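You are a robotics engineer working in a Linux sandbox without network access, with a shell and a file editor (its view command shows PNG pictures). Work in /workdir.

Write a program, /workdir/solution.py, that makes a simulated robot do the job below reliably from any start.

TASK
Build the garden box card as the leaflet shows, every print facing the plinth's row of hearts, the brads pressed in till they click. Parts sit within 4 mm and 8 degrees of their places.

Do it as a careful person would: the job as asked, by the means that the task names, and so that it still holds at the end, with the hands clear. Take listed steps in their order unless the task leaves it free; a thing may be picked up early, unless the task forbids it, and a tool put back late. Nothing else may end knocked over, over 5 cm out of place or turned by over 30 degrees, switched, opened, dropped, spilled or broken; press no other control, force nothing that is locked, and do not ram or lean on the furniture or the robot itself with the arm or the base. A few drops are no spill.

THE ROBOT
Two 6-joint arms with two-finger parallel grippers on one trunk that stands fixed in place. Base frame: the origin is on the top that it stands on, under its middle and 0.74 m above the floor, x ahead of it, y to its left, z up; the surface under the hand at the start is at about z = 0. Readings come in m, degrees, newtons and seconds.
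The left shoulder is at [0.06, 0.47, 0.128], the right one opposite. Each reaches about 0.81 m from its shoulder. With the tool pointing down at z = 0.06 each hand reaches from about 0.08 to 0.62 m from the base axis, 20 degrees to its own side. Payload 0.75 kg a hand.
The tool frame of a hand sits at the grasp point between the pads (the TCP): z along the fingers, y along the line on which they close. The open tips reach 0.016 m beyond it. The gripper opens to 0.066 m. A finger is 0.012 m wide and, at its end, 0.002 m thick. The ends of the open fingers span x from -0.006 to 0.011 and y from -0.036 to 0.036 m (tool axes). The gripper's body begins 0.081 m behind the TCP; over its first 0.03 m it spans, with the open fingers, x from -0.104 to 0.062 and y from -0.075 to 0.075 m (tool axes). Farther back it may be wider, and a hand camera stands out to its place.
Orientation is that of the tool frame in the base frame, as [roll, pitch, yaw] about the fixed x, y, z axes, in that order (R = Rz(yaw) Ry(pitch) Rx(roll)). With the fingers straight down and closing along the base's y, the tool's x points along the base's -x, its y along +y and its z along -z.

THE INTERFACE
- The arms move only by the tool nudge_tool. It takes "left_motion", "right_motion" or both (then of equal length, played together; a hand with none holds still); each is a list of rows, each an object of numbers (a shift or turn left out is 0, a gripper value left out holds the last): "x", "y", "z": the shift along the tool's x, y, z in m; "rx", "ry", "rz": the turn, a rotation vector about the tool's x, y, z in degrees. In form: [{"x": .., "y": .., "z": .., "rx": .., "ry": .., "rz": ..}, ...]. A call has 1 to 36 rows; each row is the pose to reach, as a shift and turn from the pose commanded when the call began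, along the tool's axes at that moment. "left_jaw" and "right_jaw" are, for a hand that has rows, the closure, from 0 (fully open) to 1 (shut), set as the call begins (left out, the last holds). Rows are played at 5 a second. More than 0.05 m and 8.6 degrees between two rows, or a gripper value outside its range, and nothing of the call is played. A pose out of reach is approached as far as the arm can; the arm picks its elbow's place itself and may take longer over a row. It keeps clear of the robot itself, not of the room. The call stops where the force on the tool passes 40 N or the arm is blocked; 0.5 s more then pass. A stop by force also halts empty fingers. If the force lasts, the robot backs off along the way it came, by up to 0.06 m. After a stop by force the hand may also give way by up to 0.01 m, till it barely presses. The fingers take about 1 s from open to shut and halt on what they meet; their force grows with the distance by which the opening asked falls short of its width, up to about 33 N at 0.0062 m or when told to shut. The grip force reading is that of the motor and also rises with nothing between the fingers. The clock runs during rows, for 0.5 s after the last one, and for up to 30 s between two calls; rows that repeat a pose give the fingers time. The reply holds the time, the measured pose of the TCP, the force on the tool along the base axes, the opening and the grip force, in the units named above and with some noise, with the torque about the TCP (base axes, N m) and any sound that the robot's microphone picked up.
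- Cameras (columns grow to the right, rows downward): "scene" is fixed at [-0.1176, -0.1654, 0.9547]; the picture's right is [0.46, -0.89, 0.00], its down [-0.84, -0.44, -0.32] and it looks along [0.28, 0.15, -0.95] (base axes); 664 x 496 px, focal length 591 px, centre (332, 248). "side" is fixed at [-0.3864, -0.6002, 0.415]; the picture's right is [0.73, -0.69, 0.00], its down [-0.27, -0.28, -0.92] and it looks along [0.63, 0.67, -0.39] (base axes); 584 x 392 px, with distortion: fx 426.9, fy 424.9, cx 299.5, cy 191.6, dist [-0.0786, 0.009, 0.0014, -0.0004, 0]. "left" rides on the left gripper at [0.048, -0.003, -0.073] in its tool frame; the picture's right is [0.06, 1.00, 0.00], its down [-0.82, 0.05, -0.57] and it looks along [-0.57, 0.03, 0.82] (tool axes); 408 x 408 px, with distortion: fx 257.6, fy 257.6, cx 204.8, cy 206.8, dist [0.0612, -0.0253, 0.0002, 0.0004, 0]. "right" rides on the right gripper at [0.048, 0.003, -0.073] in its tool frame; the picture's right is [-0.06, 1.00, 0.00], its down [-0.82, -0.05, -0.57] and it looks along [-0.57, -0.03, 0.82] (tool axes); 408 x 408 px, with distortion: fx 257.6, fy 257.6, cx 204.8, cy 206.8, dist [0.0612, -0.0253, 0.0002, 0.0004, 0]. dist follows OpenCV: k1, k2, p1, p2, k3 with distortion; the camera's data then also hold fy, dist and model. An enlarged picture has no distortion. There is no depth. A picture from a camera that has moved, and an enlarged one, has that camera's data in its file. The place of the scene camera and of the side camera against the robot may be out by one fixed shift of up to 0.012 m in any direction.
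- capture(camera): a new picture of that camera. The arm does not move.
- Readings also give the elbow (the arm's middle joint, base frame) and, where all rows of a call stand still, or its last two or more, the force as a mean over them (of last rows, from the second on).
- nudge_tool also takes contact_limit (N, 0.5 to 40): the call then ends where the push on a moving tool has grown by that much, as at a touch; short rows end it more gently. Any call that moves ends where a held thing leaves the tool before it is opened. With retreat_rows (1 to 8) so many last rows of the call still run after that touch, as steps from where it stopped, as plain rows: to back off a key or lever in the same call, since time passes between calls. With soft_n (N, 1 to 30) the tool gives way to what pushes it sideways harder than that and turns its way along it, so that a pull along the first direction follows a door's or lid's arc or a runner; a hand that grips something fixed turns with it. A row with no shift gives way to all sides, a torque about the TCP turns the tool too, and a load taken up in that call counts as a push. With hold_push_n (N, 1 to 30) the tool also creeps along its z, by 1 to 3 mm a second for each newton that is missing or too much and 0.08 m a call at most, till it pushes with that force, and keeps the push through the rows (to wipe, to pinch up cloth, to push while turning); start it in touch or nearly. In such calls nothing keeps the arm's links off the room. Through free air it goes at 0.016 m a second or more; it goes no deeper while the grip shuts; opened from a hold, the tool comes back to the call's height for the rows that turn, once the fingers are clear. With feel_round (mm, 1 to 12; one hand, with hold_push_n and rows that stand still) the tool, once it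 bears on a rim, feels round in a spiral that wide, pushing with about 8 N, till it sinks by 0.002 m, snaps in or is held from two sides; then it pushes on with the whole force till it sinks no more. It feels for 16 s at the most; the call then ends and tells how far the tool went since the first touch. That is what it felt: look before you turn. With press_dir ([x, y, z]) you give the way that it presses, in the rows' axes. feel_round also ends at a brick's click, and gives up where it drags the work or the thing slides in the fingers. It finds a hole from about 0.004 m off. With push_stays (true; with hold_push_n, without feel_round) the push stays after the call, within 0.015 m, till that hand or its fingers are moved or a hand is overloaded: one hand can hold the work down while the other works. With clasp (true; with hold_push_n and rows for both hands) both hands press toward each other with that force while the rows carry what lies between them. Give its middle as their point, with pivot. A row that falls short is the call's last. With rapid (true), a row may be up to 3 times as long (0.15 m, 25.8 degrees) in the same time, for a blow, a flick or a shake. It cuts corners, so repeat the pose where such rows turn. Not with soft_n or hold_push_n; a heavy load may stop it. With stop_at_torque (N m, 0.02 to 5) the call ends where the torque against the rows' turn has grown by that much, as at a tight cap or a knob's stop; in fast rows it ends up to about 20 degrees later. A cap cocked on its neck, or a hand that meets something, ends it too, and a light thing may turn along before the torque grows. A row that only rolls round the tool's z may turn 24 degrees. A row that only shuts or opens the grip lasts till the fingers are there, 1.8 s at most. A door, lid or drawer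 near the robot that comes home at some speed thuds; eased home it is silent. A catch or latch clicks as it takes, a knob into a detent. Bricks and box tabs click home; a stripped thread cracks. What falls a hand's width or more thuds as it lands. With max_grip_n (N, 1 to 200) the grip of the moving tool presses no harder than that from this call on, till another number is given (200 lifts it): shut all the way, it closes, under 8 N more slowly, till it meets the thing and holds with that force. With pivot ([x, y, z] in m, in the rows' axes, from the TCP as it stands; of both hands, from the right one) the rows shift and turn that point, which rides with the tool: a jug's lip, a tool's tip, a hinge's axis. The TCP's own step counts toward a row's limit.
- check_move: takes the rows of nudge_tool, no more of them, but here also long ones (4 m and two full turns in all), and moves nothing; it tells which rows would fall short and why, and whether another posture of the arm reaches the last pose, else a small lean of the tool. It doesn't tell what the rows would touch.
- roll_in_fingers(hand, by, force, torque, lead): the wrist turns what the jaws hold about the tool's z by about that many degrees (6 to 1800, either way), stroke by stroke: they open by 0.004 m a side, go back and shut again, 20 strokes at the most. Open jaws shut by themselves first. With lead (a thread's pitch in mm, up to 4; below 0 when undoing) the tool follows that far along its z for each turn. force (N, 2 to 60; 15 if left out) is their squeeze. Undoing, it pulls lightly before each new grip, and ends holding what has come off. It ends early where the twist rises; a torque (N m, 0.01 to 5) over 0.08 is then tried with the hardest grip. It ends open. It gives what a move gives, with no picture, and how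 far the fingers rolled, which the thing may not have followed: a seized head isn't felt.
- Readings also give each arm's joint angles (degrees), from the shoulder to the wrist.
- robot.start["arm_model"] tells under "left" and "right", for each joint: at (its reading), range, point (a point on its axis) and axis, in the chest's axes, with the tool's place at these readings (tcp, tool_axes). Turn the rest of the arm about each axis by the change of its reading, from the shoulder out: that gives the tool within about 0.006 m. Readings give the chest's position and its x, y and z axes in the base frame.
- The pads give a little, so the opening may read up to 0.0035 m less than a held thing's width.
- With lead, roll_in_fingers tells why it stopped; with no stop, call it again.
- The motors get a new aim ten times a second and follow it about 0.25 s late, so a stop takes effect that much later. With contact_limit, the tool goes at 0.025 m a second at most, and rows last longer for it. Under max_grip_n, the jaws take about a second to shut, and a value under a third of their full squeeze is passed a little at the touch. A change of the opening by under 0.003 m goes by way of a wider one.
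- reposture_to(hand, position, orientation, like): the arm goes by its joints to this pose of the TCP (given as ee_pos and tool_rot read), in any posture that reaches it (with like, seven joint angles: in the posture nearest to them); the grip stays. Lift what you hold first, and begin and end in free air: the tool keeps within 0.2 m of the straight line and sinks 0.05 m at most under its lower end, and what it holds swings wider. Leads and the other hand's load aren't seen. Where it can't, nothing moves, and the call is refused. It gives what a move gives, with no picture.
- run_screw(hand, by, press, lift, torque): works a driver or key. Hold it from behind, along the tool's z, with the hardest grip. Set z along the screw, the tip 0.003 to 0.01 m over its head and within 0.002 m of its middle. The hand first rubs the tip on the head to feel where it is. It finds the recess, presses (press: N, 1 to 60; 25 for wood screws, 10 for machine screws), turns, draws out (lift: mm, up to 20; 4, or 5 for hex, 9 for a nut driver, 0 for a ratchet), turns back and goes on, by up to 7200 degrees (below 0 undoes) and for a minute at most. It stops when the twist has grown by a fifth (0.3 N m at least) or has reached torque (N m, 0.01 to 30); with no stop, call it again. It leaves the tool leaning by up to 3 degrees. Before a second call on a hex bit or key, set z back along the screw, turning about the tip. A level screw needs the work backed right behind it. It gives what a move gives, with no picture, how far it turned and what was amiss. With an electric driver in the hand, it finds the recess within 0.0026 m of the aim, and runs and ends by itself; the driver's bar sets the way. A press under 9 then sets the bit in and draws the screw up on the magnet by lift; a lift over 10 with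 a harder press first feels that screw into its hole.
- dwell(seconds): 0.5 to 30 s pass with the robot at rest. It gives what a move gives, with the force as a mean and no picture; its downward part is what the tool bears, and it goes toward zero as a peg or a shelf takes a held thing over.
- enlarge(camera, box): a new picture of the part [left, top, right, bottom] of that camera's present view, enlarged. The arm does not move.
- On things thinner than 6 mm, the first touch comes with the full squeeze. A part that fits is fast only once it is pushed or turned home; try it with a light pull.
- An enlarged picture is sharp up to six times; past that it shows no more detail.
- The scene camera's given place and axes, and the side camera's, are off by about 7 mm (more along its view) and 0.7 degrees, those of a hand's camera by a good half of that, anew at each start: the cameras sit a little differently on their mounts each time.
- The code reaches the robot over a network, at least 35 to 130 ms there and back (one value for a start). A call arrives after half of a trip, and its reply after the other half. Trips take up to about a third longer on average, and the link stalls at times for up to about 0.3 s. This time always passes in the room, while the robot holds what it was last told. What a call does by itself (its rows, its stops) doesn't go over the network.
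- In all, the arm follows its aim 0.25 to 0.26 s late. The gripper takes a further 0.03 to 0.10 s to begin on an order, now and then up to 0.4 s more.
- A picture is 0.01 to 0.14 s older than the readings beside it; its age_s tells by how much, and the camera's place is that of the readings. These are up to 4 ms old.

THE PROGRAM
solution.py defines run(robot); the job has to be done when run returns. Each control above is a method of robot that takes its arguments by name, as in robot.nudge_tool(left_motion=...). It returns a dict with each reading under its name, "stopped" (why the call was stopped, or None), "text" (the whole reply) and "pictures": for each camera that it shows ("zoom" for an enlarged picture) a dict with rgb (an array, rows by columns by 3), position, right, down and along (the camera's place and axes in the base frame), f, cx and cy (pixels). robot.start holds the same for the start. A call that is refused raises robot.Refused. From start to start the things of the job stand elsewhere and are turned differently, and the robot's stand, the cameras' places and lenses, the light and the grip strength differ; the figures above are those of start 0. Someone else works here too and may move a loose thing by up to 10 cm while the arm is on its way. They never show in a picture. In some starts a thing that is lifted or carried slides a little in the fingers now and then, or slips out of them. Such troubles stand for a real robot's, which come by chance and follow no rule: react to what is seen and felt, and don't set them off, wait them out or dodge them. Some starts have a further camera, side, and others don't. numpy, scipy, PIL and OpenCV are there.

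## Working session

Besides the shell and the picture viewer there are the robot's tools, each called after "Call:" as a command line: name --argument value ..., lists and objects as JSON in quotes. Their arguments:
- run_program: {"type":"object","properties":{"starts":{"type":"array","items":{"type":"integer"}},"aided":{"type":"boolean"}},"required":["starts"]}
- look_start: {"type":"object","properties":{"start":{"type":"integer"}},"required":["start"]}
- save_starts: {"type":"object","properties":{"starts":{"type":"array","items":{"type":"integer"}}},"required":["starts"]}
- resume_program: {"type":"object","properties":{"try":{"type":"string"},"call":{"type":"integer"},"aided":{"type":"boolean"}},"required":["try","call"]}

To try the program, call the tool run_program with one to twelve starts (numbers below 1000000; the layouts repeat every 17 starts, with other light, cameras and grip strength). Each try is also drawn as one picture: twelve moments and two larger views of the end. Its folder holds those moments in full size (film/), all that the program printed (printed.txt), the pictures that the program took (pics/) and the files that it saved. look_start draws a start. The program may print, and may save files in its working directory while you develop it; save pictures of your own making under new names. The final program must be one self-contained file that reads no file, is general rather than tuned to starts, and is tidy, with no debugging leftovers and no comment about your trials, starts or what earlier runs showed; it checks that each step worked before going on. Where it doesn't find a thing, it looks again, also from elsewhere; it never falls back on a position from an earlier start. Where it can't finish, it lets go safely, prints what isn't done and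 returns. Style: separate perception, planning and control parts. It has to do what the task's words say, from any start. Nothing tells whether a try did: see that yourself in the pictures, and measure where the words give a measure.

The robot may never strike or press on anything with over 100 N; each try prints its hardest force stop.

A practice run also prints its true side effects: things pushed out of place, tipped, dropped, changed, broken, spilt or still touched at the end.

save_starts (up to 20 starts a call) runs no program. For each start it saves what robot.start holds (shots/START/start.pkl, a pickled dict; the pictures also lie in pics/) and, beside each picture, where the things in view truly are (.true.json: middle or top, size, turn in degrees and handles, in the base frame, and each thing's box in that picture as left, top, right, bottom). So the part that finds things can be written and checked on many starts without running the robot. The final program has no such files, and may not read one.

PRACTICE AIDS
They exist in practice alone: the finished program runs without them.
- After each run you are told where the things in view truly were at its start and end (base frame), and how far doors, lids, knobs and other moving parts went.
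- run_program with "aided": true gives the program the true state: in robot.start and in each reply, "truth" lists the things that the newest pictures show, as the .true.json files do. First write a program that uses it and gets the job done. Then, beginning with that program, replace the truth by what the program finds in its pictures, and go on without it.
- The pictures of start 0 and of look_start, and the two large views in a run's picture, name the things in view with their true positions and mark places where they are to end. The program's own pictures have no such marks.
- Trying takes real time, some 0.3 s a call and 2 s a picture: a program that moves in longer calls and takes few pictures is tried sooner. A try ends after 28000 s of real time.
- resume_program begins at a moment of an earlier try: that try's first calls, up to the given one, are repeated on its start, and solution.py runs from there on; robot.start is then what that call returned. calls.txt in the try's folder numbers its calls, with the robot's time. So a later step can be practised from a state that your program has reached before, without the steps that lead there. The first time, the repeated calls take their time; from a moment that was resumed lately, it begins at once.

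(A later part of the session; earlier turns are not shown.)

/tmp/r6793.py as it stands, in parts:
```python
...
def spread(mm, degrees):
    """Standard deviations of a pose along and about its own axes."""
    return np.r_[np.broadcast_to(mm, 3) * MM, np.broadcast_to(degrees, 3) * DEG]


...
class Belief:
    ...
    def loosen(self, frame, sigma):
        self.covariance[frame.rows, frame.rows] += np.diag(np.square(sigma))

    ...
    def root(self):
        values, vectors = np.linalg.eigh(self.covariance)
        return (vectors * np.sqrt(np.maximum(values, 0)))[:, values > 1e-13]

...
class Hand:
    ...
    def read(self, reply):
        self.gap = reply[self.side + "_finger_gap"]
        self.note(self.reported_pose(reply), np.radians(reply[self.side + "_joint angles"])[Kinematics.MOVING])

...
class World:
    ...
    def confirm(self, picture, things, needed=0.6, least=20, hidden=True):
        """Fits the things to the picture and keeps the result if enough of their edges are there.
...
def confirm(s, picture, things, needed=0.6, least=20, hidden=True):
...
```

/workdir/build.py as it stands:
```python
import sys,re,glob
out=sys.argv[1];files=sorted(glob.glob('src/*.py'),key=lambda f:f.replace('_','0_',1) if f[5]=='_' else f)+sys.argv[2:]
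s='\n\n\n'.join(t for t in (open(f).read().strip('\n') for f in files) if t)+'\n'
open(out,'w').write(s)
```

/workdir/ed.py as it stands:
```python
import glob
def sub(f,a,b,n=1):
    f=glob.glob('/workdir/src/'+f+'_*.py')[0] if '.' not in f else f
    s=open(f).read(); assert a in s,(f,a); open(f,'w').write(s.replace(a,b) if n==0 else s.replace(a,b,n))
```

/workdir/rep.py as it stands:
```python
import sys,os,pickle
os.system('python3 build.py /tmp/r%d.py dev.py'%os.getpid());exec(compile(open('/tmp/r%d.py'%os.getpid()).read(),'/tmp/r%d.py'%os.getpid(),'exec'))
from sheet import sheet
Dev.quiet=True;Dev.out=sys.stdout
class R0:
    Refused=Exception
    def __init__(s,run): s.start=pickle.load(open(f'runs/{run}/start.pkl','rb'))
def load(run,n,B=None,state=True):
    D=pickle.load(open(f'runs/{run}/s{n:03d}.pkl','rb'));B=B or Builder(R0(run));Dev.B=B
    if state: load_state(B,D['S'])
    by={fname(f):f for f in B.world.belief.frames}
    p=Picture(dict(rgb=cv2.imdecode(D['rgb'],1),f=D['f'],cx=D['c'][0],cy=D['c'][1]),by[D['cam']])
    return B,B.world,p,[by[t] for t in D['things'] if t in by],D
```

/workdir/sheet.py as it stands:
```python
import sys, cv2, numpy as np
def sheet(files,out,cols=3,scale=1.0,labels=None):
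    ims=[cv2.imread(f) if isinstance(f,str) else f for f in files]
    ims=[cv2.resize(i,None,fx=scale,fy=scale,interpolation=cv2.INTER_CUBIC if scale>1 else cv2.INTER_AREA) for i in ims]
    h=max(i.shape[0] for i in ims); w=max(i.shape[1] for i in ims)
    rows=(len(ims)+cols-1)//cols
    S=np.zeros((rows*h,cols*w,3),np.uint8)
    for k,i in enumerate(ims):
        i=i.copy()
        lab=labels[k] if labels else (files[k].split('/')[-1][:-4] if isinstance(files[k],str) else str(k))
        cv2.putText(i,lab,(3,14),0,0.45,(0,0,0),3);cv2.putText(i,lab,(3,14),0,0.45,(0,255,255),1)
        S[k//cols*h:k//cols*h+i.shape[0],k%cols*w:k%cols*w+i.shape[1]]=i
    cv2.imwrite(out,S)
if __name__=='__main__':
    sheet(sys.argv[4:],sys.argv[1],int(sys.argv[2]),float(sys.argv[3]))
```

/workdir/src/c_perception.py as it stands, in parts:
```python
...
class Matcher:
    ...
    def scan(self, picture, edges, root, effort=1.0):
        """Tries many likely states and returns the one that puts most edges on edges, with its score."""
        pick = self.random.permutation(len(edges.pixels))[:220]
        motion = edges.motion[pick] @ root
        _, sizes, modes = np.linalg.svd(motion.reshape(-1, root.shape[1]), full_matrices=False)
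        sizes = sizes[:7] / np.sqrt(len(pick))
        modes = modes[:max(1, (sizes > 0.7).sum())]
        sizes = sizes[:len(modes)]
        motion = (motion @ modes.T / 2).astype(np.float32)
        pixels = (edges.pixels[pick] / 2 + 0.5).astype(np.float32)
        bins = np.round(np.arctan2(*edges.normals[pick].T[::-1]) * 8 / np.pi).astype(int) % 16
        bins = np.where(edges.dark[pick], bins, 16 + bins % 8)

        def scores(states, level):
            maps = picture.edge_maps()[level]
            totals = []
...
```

```bash
cd /workdir && cat > /tmp/e.py <<'EOF'
from ed import sub
sub('c','''        _, sizes, modes = np.linalg.svd(motion.reshape(-1, root.shape[1]), full_matrices=False)
        sizes = sizes[:7] / np.sqrt(len(pick))
        modes = modes[:max(1, (sizes > 0.7).sum())]
''','''        variances, modes = np.linalg.eigh(np.tensordot(motion, motion, ((0, 1), (0, 1))) / len(pick))
        sizes = np.sqrt(abs(variances[::-1][:7]))
        modes = modes.T[::-1][:max(1, (sizes > 0.7).sum())]
''')
EOF
PYTHONPATH=. python3 /tmp/e.py; cat > /tmp/q.py <<'EOF'
exec(open('rep.py').read())
run='022_start7'
for n in (151,156,161):
    for sig in (spread((2,8,0),(0,0,2)),spread((3,8,0),(0,0,5)),spread((12,12,0),(0,0,18)),spread((4,8,0.5),(2,2,5))):
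        B,W,p,things,D=load(run,n); c=things[0]
        W.belief.loosen(c,sig); W.confirm(p,things,0.3)
EOF
python3 /tmp/q.py 2>&1 | tail -12| cut -c1-200
```

```text
   0   see 1 right -> right wall OK rig218:0.44 rel [-2.7 -0.9 -0.6 0.9 0.1 1.9] own [-2.7 -0.9 -0.1 0.8 0.1 1.9] 0.4s
   0   see 2 right -> right wall OK rig215:0.44 rel [-5.0 -0.7 -0.6 1.0 -0.4 0.5] own [-5.0 -0.8 -0.1 0.9 -0.4 0.5] 0.4s
   0   see 3 right -> right wall OK rig216:0.45 rel [-3.4 -0.9 -0.5 0.9 0.1 1.4] own [-3.5 -0.9 -0.1 0.8 0.1 1.4] 0.3s
   0   see 4 right -> right wall OK rig218:0.54 rel [-2.6 -0.1 -0.9 4.1 1.8 3.2] own [-2.6 -0.2 -0.6 4.0 1.8 3.2] 0.3s
   0   see 5 right -> right wall OK rig213:0.55 rel [-4.0 -10.7 -1.0 1.5 -1.0 -0.2] own [-4.0 -10.8 -0.2 1.4 -0.9 -0.2] 0.3s
   0   see 6 right -> right wall OK rig206:0.56 rel [-3.8 -9.4 -0.6 0.9 -0.4 -0.9] own [-3.8 -9.5 -0.1 0.8 -0.3 -0.8] 0.3s
   0   see 7 right -> right wall OK rig212:0.56 rel [-4.3 -10.5 -0.9 1.4 -1.2 -0.5] own [-4.4 -10.7 -0.2 1.3 -1.0 -0.5] 0.3s
   0   see 8 right -> right wall OK rig224:0.58 rel [-4.3 -12.1 -1.7 3.6 -1.9 1.4] own [-4.3 -12.2 -1.1 3.5 -1.9 1.4] 0.3s
   0   see 9 right -> right wall OK rig222:0.42 rel [-1.0 -1.6 -1.1 0.7 -0.6 1.5] own [-1.0 -1.7 -0.2 0.6 -0.5 1.5] 0.4s
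   0   see 10 right -> right wall OK rig222:0.45 rel [-0.8 -1.6 -1.1 0.8 -0.6 1.9] own [-0.9 -1.7 -0.2 0.7 -0.5 1.9] 0.4s
   0   see 11 right -> right wall OK rig215:0.60 rel [-1.3 -9.5 -0.8 0.8 -1.4 0.1] own [-1.4 -9.6 -0.2 0.7 -1.3 0.1] 0.4s
   0   see 12 right -> right wall OK rig238:0.79 rel [0.9 -9.9 -6.2 4.8 -0.7 1.8] own [0.7 -10.2 -4.1 4.5 -0.7 1.8] 0.4s
```

```bash
cd /workdir && wc -l src/*.py dev.py && cat src/h_job.py
```

```text
   103 src/a_geometry.py
   283 src/b_models.py
   315 src/c_perception.py
    82 src/d2_brads.py
   210 src/d_world.py
    62 src/e_kin.py
    95 src/f2_grips.py
   154 src/f3_brads.py
   230 src/f_plan.py
   195 src/g_control.py
   606 src/h_job.py
   136 dev.py
  2471 total
# ======================================================================================
# The job
# ======================================================================================


class Lost(Trouble):
    """A thing is not where it was believed to be."""

    def __init__(self, thing):
        super().__init__("the " + thing.name + " is not where it was")
        self.thing = thing


def corners_of(*things):
    return np.vstack([apply(thing.pose(), thing.shape.corners()) for thing in things])


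class Lookout:
    """Takes the pictures that keep the world up to date, and looks for what is missing."""

    BENCH = [(0.1, -0.08), (0.28, -0.27), (0.08, 0.1), (0.02, -0.26), (0.26, 0.05), (0.22, 0.28), (0.02, 0.26)]

    def __init__(self, robot, world, arms):
        self.robot, self.world, self.arms = robot, world, arms

    def park(self):
        for arm in self.arms.values():
            arm.park()

    def free_arms(self, place):
        arms = [arm for arm in self.arms.values() if not self.world.load(arm.hand.tool)]
        return sorted(arms, key=lambda arm: -arm.hand.sign * (place[1] - 0.03))

    def wide_pictures(self, points, margin):
        """Pictures of a region: from the fixed cameras, then from the hands, from ever new sides."""
        place = points.mean(0)
        self.park()
        for camera in self.world.fixed_cameras.values():
            yield photograph(self.robot, self.world, camera, points, margin)
        for arm, azimuth in itertools.product(self.free_arms(place), (180, 130, 80)):
            for _ in arm.visit(place, azimuth * DEG * arm.hand.sign, 68 * DEG, 0.28, count=1):
                yield arm.photograph()
            arm.park()

    def bench_pictures(self):
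        """Pictures that together show the whole bench."""
        self.park()
        for camera in self.world.fixed_cameras.values():
            yield photograph(self.robot, self.world, camera)
        for azimuth, place in itertools.product((100, 170), np.pad(self.BENCH, ((0, 0), (0, 1)))):
            arm = self.free_arms(place)[0]
            arm.other.park()
            for _ in arm.visit(place, azimuth * DEG * arm.hand.sign, 72 * DEG, 0.27, count=1):
                yield arm.photograph()

    def find(self, thing, span, sigma):
        """Looks for a board that may have been moved, and turned by up to `span` degrees."""
        self.world.belief.loosen(thing, sigma)
        for picture in self.wide_pictures(corners_of(thing), 2 * sigma[0]):
            if self.world.search(picture, thing, np.arange(-span, span + 1, 8) * DEG):
                return
        raise Trouble("the " + thing.name + " cannot be found")

    def see(self, arm, thing, held=None, points=None):
        """Measures a thing with its load, and a part held near it, with one picture of a hand's camera.

        Tells whether the held part was seen.
        """
        world = self.world
        if points is None:
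            points = corners_of(*world.with_load(thing), *[held] * bool(held))
        picture = arm.photograph(points, 8 * MM)
        if not world.track(picture, thing):
            raise Lost(thing)
        seen = held and world.track(picture, held, (0,) if world.holder(held) is arm.hand else (0, 3, 12))
        if thing is world.plinth:
            world.track_sway(picture)
        return seen

    def see_from(self, arm, thing, azimuth, elevation, distance):
        for _ in arm.visit(corners_of(*self.world.with_load(thing)).mean(0), azimuth, elevation, distance, count=2):
            try:
                return self.see(arm, thing)
            except Lost:
                continue
        raise Lost(thing)

    def inspect(self, brad, spot):
        """Looks closely at a spot from two sides; if a brad lies there, measures how it rests."""
        world, scores = self.world, []
        for arm in self.free_arms(spot):
            arm.other.park()
            toward = arm.hand.kinematics.points[1] - spot
            for turned in np.radians([-45, 45, -135, 135]):
                for _ in arm.visit(spot, np.arctan2(toward[1], toward[0]) + turned, 52 * DEG, 0.16, count=1):
                    for board in world.boards_at(spot, 35 * MM):
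                        world.track(arm.photograph(), board, (1,))
                    sighting = sight_brad(world, arm.photograph(spot[None], 32 * MM), spot)
                    scores += [sighting.scores] if sighting else []
                    if sighting and len(scores) > 1 and world.adopt_brad(brad, sighting, np.mean(scores, axis=0)):
                        return True
        return False

    def find_brad(self, brad):
        world, tried = self.world, []
        pictures = self.bench_pictures()
        while True:
            while world.spots:
                spot = world.spots.pop(0)
                if all(norm(spot - other) > 15 * MM for other in tried):
                    tried.append(spot)
                    if self.inspect(brad, spot):
                        return
            picture = next(pictures, None)
            if picture is None:
                raise Trouble("a brad cannot be found")
            world.note_spots(brad_spots(world, picture))

    def see_fingertips(self, arm):
        hand = arm.hand
        hand.fingertips.shape = fingertips_shape(hand.gap)
        picture = arm.photograph(apply(hand.pose(), hand.fingertips.shape.rows[:, :3]), 8 * MM)
        return self.world.confirm(picture, [hand.fingertips], hidden=False)

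    def calibrate(self, arm):
        """Learns where the camera sits from the fingertips, and the joints' errors from the plinth."""
        world, sign, known = self.world, arm.hand.sign, 0
        for azimuth, elevation in ((110, 52), (180, 72), (40, 72)):
            for _ in arm.visit(world.plinth.pose()[:3, 3], azimuth * DEG * sign, elevation * DEG, 0.21, count=1):
                known += known < 2 and bool(self.see_fingertips(arm))
                self.see(arm, world.plinth)
        for _ in arm.visit(np.array([0.12, 0.03 + 0.04 * sign, 0]), 130 * DEG * sign, 75 * DEG, 0.25, count=1):
            world.note_spots(brad_spots(world, arm.photograph()))
        arm.park()

    def survey(self):
        world = self.world
        self.find(world.plinth, 180, spread((20, 20, 0), 0))
        for thing in (*world.racks.values(), world.easel):
            self.find(thing, 8, spread((15, 15, 0), 0))
        world.note_spots(brad_spots(world, next(self.bench_pictures())))


class Watch:
    """The free hand's view of a part that the other hand brings to the plinth."""

    def __init__(self, lookout, arm, part, goals, *view):
        self.lookout, self.arm, self.part, self.post = lookout, arm.other, part, None
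        self.posts = self.arm.visit(*view, [arm.plan.solve(pose) for pose in goals])
        self.move_on()
        self.look()

    def move_on(self):
        if not next(self.posts, False):
            raise Trouble("the " + self.part.name + " cannot be seen from any side")
        self.post = self.arm.hand.angles

    def resume(self):
        """Returns to the post after making way for the other arm."""
        try:
            if abs(self.post - self.arm.hand.angles).max() > 4 * DEG:
                self.arm.travel(self.post)
        except Unreachable:
            self.move_on()

    def look(self):
        self.resume()
        self.lookout.see(self.arm, self.lookout.world.plinth)

    def measure(self, thing, points=None):
        """Measures the held part against a thing, from another post if it does not show from this one."""
        self.resume()
        while not self.lookout.see(self.arm, thing, self.part, points):
            self.move_on()


class Builder:
    """The steps of the leaflet."""

    SEARCH = np.array([(0, 0), (0, 0), (0, 0.7), (0, -0.7), (0.8, 0), (-0.8, 0), (0, 0), (0, 1.4), (0, -1.4), (0, 0)]) * MM

    def __init__(self, robot):
        self.world = World(robot.start)
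        left, right = (Arm(robot, self.world, side) for side in ("left", "right"))
        left.other, right.other = right, left
        self.arms = {"left": left, "right": right}
        self.lookout = Lookout(robot, self.world, self.arms)
        self.plans = {}
        self.missed = []         # tool poses at which the fingers did not get what they reached for
        self.origins = {}        # for each arm, the tool pose at which it took its last part

    # ---- what all steps share

    def insist(self, step, *arguments):
        """Repeats a step after looking for what it has lost."""
        for _ in range(4):
            try:
                return step(*arguments)
            except Interrupted as stop:
                self.back_off(stop.arm, stop.slipped)
            except Lost as lost:
                self.look_for(lost.thing)
        return step(*arguments)

    def look_for(self, thing):
        while thing.parent:
            thing = thing.parent
        if thing in self.world.brads:
            self.world.lose_brad(thing)
        else:
            self.lookout.find(thing, 24, World.MOVED * 1.4)

    def back_off(self, arm, slipped):
        for part in self.world.load(arm.hand.tool):
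            if slipped or arm.hand.gap < 0.5 * MM:
                if part not in self.world.brads:
                    raise Trouble("the " + part.name + " has slipped out of the fingers")
                self.world.lose_brad(part)
        arm.withdraw(20 * MM)

    def close_on(self, arm, goal, opening, width, tolerance):
        """Lowers the open fingers round a thing and shuts them; if they miss it, opens and withdraws."""
        try:
            arm.move([goal], 4 * MM)
            arm.settle(goal, tolerance, axes=goal[:3, :3], tries=4)
            if abs(arm.set_gap(0) - width + 0.6 * MM) < 1 * MM + 0.06 * width:
                return True
        except Interrupted:
            pass
        arm.set_gap(opening)
        arm.withdraw(20 * MM)
        return False

    def grasp(self, arm, part, grip, opening, width):
        """Comes down on a part, with a close look at it on the way, and lifts it."""
        world, bearer = self.world, part.parent or part
        arm.approach(part.pose() @ grip, opening, 0.03)
        self.lookout.see(arm, bearer)
        arm.move([raised(part.pose() @ grip, 19 * MM)])
        if bearer is part:
            self.lookout.see(arm, part)
        goal = part.pose() @ grip
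        arm.settle(raised(goal, 17 * MM), (2, 1, 2), axes=goal[:3, :3])
        if not self.close_on(arm, goal, opening, width, (1.2, 0.6, 1.2)):
            self.missed.append(goal)
            world.belief.loosen(bearer, World.SLID)
            raise Lost(bearer)
        self.origins[arm] = arm.hand.pose()
        world.pinched(part, arm.hand, grip)
        world.belief.loosen(bearer, World.SLID * (bearer is not part))

    def offset(self, part, home, point=(0, 0, 0)):
        """How far a point of a part is from its place, as a twist in the axes of the part's home on the plinth."""
        return pose_twist(inv(self.world.plinth.pose() @ home @ shift(*point)) @ part.pose() @ shift(*point))

    # ---- the plinth

    def plinth_grip(self, arm, poses):
        """The tool's pose in the plinth's frame for pinching the wood between two long slots."""
        options = []
        for yaw in (0, np.pi):
            grip = shift(0, -11 * MM, -3 * MM) @ at_tips(tool_axes(yaw))
            try:
                path = arm.plan.line([pose @ grip for pose in poses], 0.02, arm.plan.solve(poses[0] @ grip))
            except Unreachable:
                continue
            options.append((max(map(arm.plan.strain, path)) + 0.3 * abs(path[-1][5]), grip))
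        if not options:
            raise Unreachable("the plinth cannot be turned")
        return min(options, key=lambda option: option[0])[1]

    def face_plinth(self):
        """Slides the plinth to the work place, with its hearts toward the robot."""
        world, arm = self.world, self.arms["left"]
        plinth = world.plinth
        for _ in range(6):
            error = pose_twist(inv(WORK_PLACE) @ plinth.pose())
            if norm(error[:2]) < 8 * MM and abs(error[5]) < 4 * DEG:
                return
            self.make_room()
            arm.other.park()
            poses = plinth_slide(world)
            grip = self.plinth_grip(arm, [plinth.pose()] + poses)
            arm.approach(plinth.pose() @ grip, 42 * MM, 0.06)
            self.lookout.see(arm, plinth)
            arm.move([raised(plinth.pose() @ grip, 9 * MM)], 8 * MM)
            self.lookout.see(arm, plinth)
            arm.settle(raised(plinth.pose() @ grip, 5 * MM), (1.5, 0.45, 1), axes=plinth.pose()[:3, :3])
            arm.sink(plinth.pose() @ grip, 0.5 * MM)
            if abs(arm.set_gap(0) - 39 * MM) < 4 * MM:
                self.drag_plinth(arm, poses)
            if arm.hand.gap > 35 * MM:
                self.lever_out(arm)
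            else:
                arm.withdraw(15 * MM)
                world.belief.loosen(plinth, World.SLID * 4)
            self.lookout.see_from(arm, plinth, 110 * DEG, 55 * DEG, 0.21)
        raise Trouble("the plinth does not come to the work place")

    def drag_plinth(self, arm, poses):
        plinth = self.world.plinth
        grip, level = inv(plinth.pose()) @ arm.hand.pose(), plinth.pose()[2, 3]
        try:
            arm.move([at_height(pose, level) @ grip for pose in poses], 5 * MM, touching=True, hold=2)
        except Interrupted:
            pass
        reached = arm.hand.pose() @ inv(grip)
        plinth.value = flat(*reached[:2, 3], level, heading(reached))

    def lever_out(self, arm):
        """Frees the fingertips, which wedge in the slots: each comes out while the other holds the plinth down."""
        world, start, gap = self.world, arm.hand.pose(), arm.hand.gap
        for sign in (1, -1, 1):
            def rocked(first, second, opening):
                return start @ shift(0, sign * gap / 2, TIP - first * MM) @ turn(x=sign * (second - first) * MM / opening) \
                    @ shift(0, -sign * opening / 2, -TIP)

            wide = gap + 12 * MM
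            arm.move([rocked(0, 0, gap)], 3 * MM, gap=gap + 3.5 * MM, touching=True, hold=3)
            arm.move([rocked(0, 6, gap)], 2 * MM, touching=True)
            arm.move([rocked(0, 6, wide)], 2 * MM, gap=wide, touching=True, hold=2)
            arm.move([rocked(0, 1, wide), rocked(9, 1, wide), rocked(14, 14, wide)], 2 * MM, touching=True)
            world.belief.loosen(world.plinth, World.SLID * 4)
            if world.track(arm.photograph(), world.plinth):
                return arm.withdraw(5 * MM)
        raise Trouble("the plinth does not come off the fingers")

    def make_room(self):
        """Sets aside the brads that lie where the plinth is to go."""
        world, brad = self.world, self.world.brads[0]
        for _ in range(8):
            distances = [norm(spot[:2] - WORK_PLACE[:2, 3]) for spot in world.spots]
            if min(distances, default=1) > WORK_RADIUS:
                return
            if self.lookout.inspect(brad, world.spots.pop(np.argmin(distances))):
                self.take_brad(brad, [])

    # ---- the cards

    def take_card(self, arm, card):
        self.lookout.see_from(arm, card.parent, 170 * DEG * arm.hand.sign, 58 * DEG, 0.25)
        self.plans[card] = CardPlan(arm.plan, card)
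        self.grasp(arm, card, self.plans[card].grip, CardPlan.OPEN, 2 * MM)
        arm.withdraw(18 * MM)

    def tab_offset(self, card):
        """How far the lower edge of a card's tab is along, above and across the bottom of its slot."""
        return self.offset(card, self.plans[card].seat, (0, -TAB_DEPTH, 0))[:3]

    def card_goal(self, card, height, along=0.0, across=0.0):
        plan = self.plans[card]
        return self.world.plinth.pose() @ over_seat(plan.seat @ shift(along, 0, across), height, plan.lean) @ inv(card.value)

    def try_slot(self, arm, card, watch, aside):
        """Lines the tab up above its slot and pushes it down; returns where the tab is then seen.

        The hand bends under the push, so nothing else is learnt from that picture.
        """
        world, plinth, plan, half = self.world, self.world.plinth, self.plans[card], (card.shape.tab / 2 - 2) * MM
        arm.move([self.card_goal(card, TAB_DEPTH + 8 * MM)], 8 * MM)
        watch.measure(plinth)
        self.lookout.see(arm, plinth, card)
        tab = apply(card.value, [(-half, -TAB_DEPTH, 0), (half, -TAB_DEPTH, 0)])
        arm.move([self.card_goal(card, TAB_DEPTH + 3 * MM, *aside)], 3 * MM, hold=0)
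        arm.settle(self.card_goal(card, TAB_DEPTH + 2 * MM, *aside), (0.7, 1.2, 0.5), tab,
                   (plinth.pose() @ plan.seat)[:3, :3], tries=6)
        arm.push(self.card_goal(card, max(plan.early - 1 * MM, 6 * MM), *aside))
        if plan.early < 6 * MM and self.tab_offset(card)[1] < 10.5 * MM:
            arm.push(self.card_goal(card, plan.early or -1 * MM, *aside))
        world.touched(plinth, card)
        before = world.belief.snapshot()
        watch.measure(plinth)
        offset = self.tab_offset(card)
        world.belief.restore(before)
        return offset

    def seat_card(self, arm, card):
        world, plinth, plan = self.world, self.world.plinth, self.plans[card]
        outward = 0.02 * (np.sign(plan.seat[:2, 3] @ plan.seat[:2, 2]) if card.name in WALLS else 1)
        entry = self.card_goal(card, TAB_DEPTH, 0, outward)
        watch = Watch(self.lookout, arm, card, [self.card_goal(card, 0), arm.plan.clear_above(entry, arm.hand.gap, 0.02)],
                      apply(plinth.pose(), plan.seat[:3, 3] / 2 + 0.02 * UP),
                      heading(plinth.pose()) - (90 - 48 * arm.hand.sign) * DEG, 38 * DEG, 0.3)
        arm.approach(self.card_goal(card, TAB_DEPTH, 0, outward), None, 0.02)
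        for aside in self.SEARCH:
            along, height, across = self.try_slot(arm, card, watch, aside)
            if height < max(8 * MM, plan.early + 2.5 * MM) and max(abs(along), abs(across)) < 3 * MM:
                break
            arm.move([raised(arm.hand.pose(), TAB_DEPTH + 4 * MM - height)], 3 * MM, touching=True, hold=0)
        else:
            raise Trouble("the " + card.name + " does not go into its slot")
        drop = max(height, 0) / 2
        arm.set_gap(CardPlan.RELEASED)
        world.attach(card, plinth, PLINTH_SEATS[card.name] @ shift(y=drop), World.STANDING + spread((0, drop / MM, 0), (0, 0, 1)))
        arm.withdraw(18 * MM)
        watch.look()

    def is_home(self, part, home, distance=2.5 * MM, angle=5 * DEG):
        offset = abs(self.offset(part, home))
        return not self.world.holder(part) and offset[:3].max() < distance and offset[3:].max() < angle

    def build_card(self, card):
        arm = self.arms["left" if card.name in RACK_SEATS["left"] else "right"]
        for _ in range(3):
            if not self.world.holder(card):
                self.take_card(arm, card)
            self.seat_card(arm, card)
            if self.is_home(card, PLINTH_SEATS[card.name]):
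                return
        raise Trouble("the " + card.name + " does not sit right")

    # ---- the roof

    def roof_heights(self):
        """How high the roof's two ends are above their places."""
        return apply(inv(self.world.plinth.pose() @ ROOF_ON_WALLS) @ self.world.roof.pose(), ROOF_SLOTS)[:, 2]

    def watch_roof(self, arm, grip):
        home = self.world.plinth.pose() @ ROOF_ON_WALLS
        return Watch(self.lookout, arm, self.world.roof, [home @ grip, raised(home @ grip, 0.04)], home[:3, 3] - 0.02 * UP,
                     heading(home) - (90 - 25 * arm.hand.sign) * DEG, 35 * DEG, 0.24)

    def thread_roof(self, arm, watch):
        """Lowers one end of the roof over its wall's tab, and then the other; the wall that leans more comes first."""
        world, roof = self.world, self.world.roof
        for aside in np.array([0, 0, 0, 0, 0.7, -0.7, 0, 1.4, -1.4, 0]) * MM:
            threaded = self.roof_heights() < 6 * MM
            if threaded.all():
                return
            end = np.argmax(abs(wall_tabs(world) - ROOF_SLOTS)[:, 0] - threaded)
            before, after = ((13, 3), (1.5, 1.5)) if threaded.any() else ((13, 23), (3, 13))

            def goal(heights):
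                return over_walls(world, end, *np.multiply(heights, MM), aside) @ inv(roof.value)

            arm.move([raised(goal(before), 1 * MM)], 3 * MM, touching=True)
            watch.measure(world.plinth, corners_of(roof))
            arm.settle(goal(before), (0.4, 1.0, 2.0), apply(roof.value, ROOF_SLOTS[end:end + 1]), roof.pose()[:3, :3])
            arm.move([goal(after)], 1.5 * MM, touching=True)
            world.touched(roof)
            watch.measure(world.plinth, corners_of(roof))
        raise Trouble("the roof does not go over the walls' tabs")

    def rest_roof(self, arm, watch):
        """Sets the walls upright by the roof, and lets go of it."""
        world, roof = self.world, self.world.roof
        home = world.plinth.pose() @ ROOF_ON_WALLS
        arm.settle(raised(home, 1.5 * MM) @ inv(roof.value), (0.5, 1.0, 1.2), apply(roof.value, ROOF_SLOTS), home[:3, :3])
        arm.move([raised(home, -0.5 * MM) @ inv(roof.value)], 1 * MM, touching=True)
        arm.set_gap(62 * MM)
        world.attach(roof, world.plinth, ROOF_ON_WALLS, spread((2, 1, 1), (0.5, 0.5, 0.5)))
        arm.withdraw(12 * MM)
        watch.look()

    def build_roof(self):
        world, arm, roof = self.world, self.arms["right"], self.world.roof
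        for _ in range(4):
            if self.is_home(roof, ROOF_ON_WALLS):
                return
            if not world.holder(roof):
                on_walls = roof.parent is world.plinth
                if on_walls:
                    arm.other.park()
                self.lookout.see_from(arm, roof.parent, -170 * DEG, 58 * DEG, 0.25)
                swing, grip = roof_grip(arm.plan)
                world.attach(roof, roof.parent, roof.value @ turn(z=swing), world.play(roof))
                self.grasp(arm, roof, grip, MAX_GAP, 52 * MM)
                if not on_walls:
                    arm.withdraw(12 * MM)
            watch = self.watch_roof(arm, inv(roof.value))
            if norm(self.offset(roof, ROOF_ON_WALLS)[:3]) > 0.015:
                arm.approach(over_walls(world, 0, 13 * MM, 13 * MM) @ inv(roof.value), None, 0.012)
                self.lookout.see(arm, world.plinth, roof)
            watch.measure(world.plinth)
            self.thread_roof(arm, watch)
            self.rest_roof(arm, watch)
        raise Trouble("the roof does not sit right")

    # ---- the brads

    def take_brad(self, brad, holes):
        """Lifts a brad, and sets it down again unless it can go into a hole from this grip."""
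        world = self.world
        plan = self.plans[brad] = BradPlan([arm.plan for arm in self.arms.values()], brad, holes, self.missed)
        arm = self.arms[plan.side]
        arm.other.park()
        brad.attach(None, plan.source, world.play(brad) + spread(0.3, 1))
        self.grasp(arm, brad, plan.grip, BradPlan.OPEN, 18 * MM)
        arm.withdraw(12 * MM)
        if plan.seat is None:
            goal = plan.rest @ inv(brad.value)
            arm.approach(goal, None, 0.015)
            arm.settle(raised(goal, 3 * MM), (2, 2, 1))
            arm.move([goal], 1 * MM, touching=True)
            arm.set_gap(BradPlan.OPEN, rows=6)
            world.attach(brad, None, plan.rest, spread(1, 1))
            world.lose_brad(brad)
            arm.withdraw(20 * MM)

    def seat_brad(self, arm, brad):
        world, roof, seat_pose = self.world, self.world.roof, self.plans[brad].seat

        def goal(height):
            return raised(roof.pose() @ seat_pose, height) @ inv(brad.value)

        hole, clicks = apply(roof.pose(), seat_pose[:3, 3]), world.clicks
        watch = Watch(self.lookout, arm, brad, [goal(0), goal(0.04)], hole, -130 * DEG * arm.hand.sign, 24 * DEG, 0.2)
        around = hole + block((-0.025, 0.025), (-0.025, 0.025), (0, 0.02))
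        arm.approach(goal(PIN), None, 0.015)
        self.lookout.see(arm, roof, brad)
        for _ in range(6):
            arm.move([goal(PIN + 5 * MM)], 3 * MM, touching=True)
            watch.measure(roof, around)
            arm.settle(goal(PIN + 3 * MM), (0.5, 0.5, 1.5), apply(brad.value, [-PIN * UP]))
            arm.move([goal(2 * MM)], 1.5 * MM, touching=True)
            world.touched(roof, brad)
            self.lookout.see(watch.arm, roof, brad, around)
            if apply(inv(roof.pose()) @ brad.pose(), -PIN * UP)[2] < -2.5 * MM:
                break
        else:
            raise Trouble("a brad does not go into its hole")
        for depth in (0, 1.5, 3, 5, 8, 12, 18):
            if world.clicks == clicks:
                arm.move([goal(-depth * MM)], 1.5 * MM, touching=True, hold=2)
        if world.clicks == clicks:
            raise Trouble("a brad does not click")
        world.attach(brad, roof, seat_pose, spread((0.4, 0.4, 0.5), (2, 2, 0)))
        watch.look()
        axes = world.plinth.pose()[:3, :3]
        upright = shift(*-axes[:, 0] * self.offset(roof, ROOF_ON_WALLS)[0]) @ arm.hand.pose()
        arm.settle(upright, (0.9, 2, 2), axes=axes, tries=4)
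        arm.set_gap(BradPlan.RELEASED)
        arm.withdraw(14 * MM)
        watch.look()

    def build_brad(self, brad):
        world = self.world
        holes = [x for x in BRAD_HOLES if all(abs(other.value[0, 3] - x) > 0.01 for other in world.load(world.roof))]
        for _ in range(5):
            if brad.parent is world.roof:
                return self.build_roof()
            if not world.holder(brad):
                self.lookout.find_brad(brad)
                self.take_brad(brad, holes)
            if world.holder(brad):
                self.seat_brad(self.arms[self.plans[brad].side], brad)
        raise Trouble("a brad cannot be brought into its hole")

    # ---- the end

    def check_all(self):
        """Looks at the finished card from both sides, and measures every part afresh."""
        world, plinth = self.world, self.world.plinth
        homes = {card: PLINTH_SEATS[name] for name, card in world.cards.items()} | {world.roof: ROOF_ON_WALLS}
        for part in homes:
            world.belief.loosen(part, spread(0.6, 0.4))
        for arm in self.arms.values():
            arm.other.park()
            self.lookout.see_from(arm, plinth, heading(plinth.pose()) - (90 + 50 * arm.hand.sign) * DEG, 35 * DEG, 0.27)
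        amiss = [part.name for part, home in homes.items() if not self.is_home(part, home, 3.5 * MM, 7 * DEG)]
        if amiss:
            raise Trouble("out of place: " + ", ".join(amiss))

    def let_go(self):
        """Puts back whatever the hands hold, and takes them away."""
        for arm in self.arms.values():
            for part in self.world.load(arm.hand.tool):
                with suppress(Exception):
                    arm.withdraw(18 * MM)
                    arm.approach(self.origins[arm], None, 0.02)
                    arm.move([self.origins[arm]], 1.5 * MM, touching=True)
                part.parent = None
            with suppress(Exception):
                arm.set_gap(min(arm.hand.gap + 8 * MM, MAX_GAP))
                arm.withdraw(20 * MM)
        for arm in self.arms.values():
            with suppress(Exception):
                arm.park()

    def steps(self):
        world = self.world
        yield "finding the things", self.lookout.survey
        for arm in self.arms.values():
            yield "calibrating the " + arm.side + " arm", lambda arm=arm: self.insist(self.lookout.calibrate, arm)
        yield "turning the plinth", lambda: self.insist(self.face_plinth)
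        for name in PLINTH_SEATS:
            yield name, lambda name=name: self.insist(self.build_card, world.cards[name])
        yield "roof", lambda: self.insist(self.build_roof)
        for brad in world.brads:
            yield brad.name, lambda brad=brad: self.insist(self.build_brad, brad)
        yield "checking the card", lambda: self.insist(self.check_all)
        yield "clearing the hands", self.lookout.park


def run(robot):
    builder = Builder(robot)
    steps = list(builder.steps())
    for index, (name, step) in enumerate(steps):
        try:
            step()
        except Exception as trouble:
            builder.let_go()
            print("Stopped:", trouble)
            print("Not done:", ", ".join(name for name, _ in steps[index:-1]))
            return
    print("The box card is built.")
```

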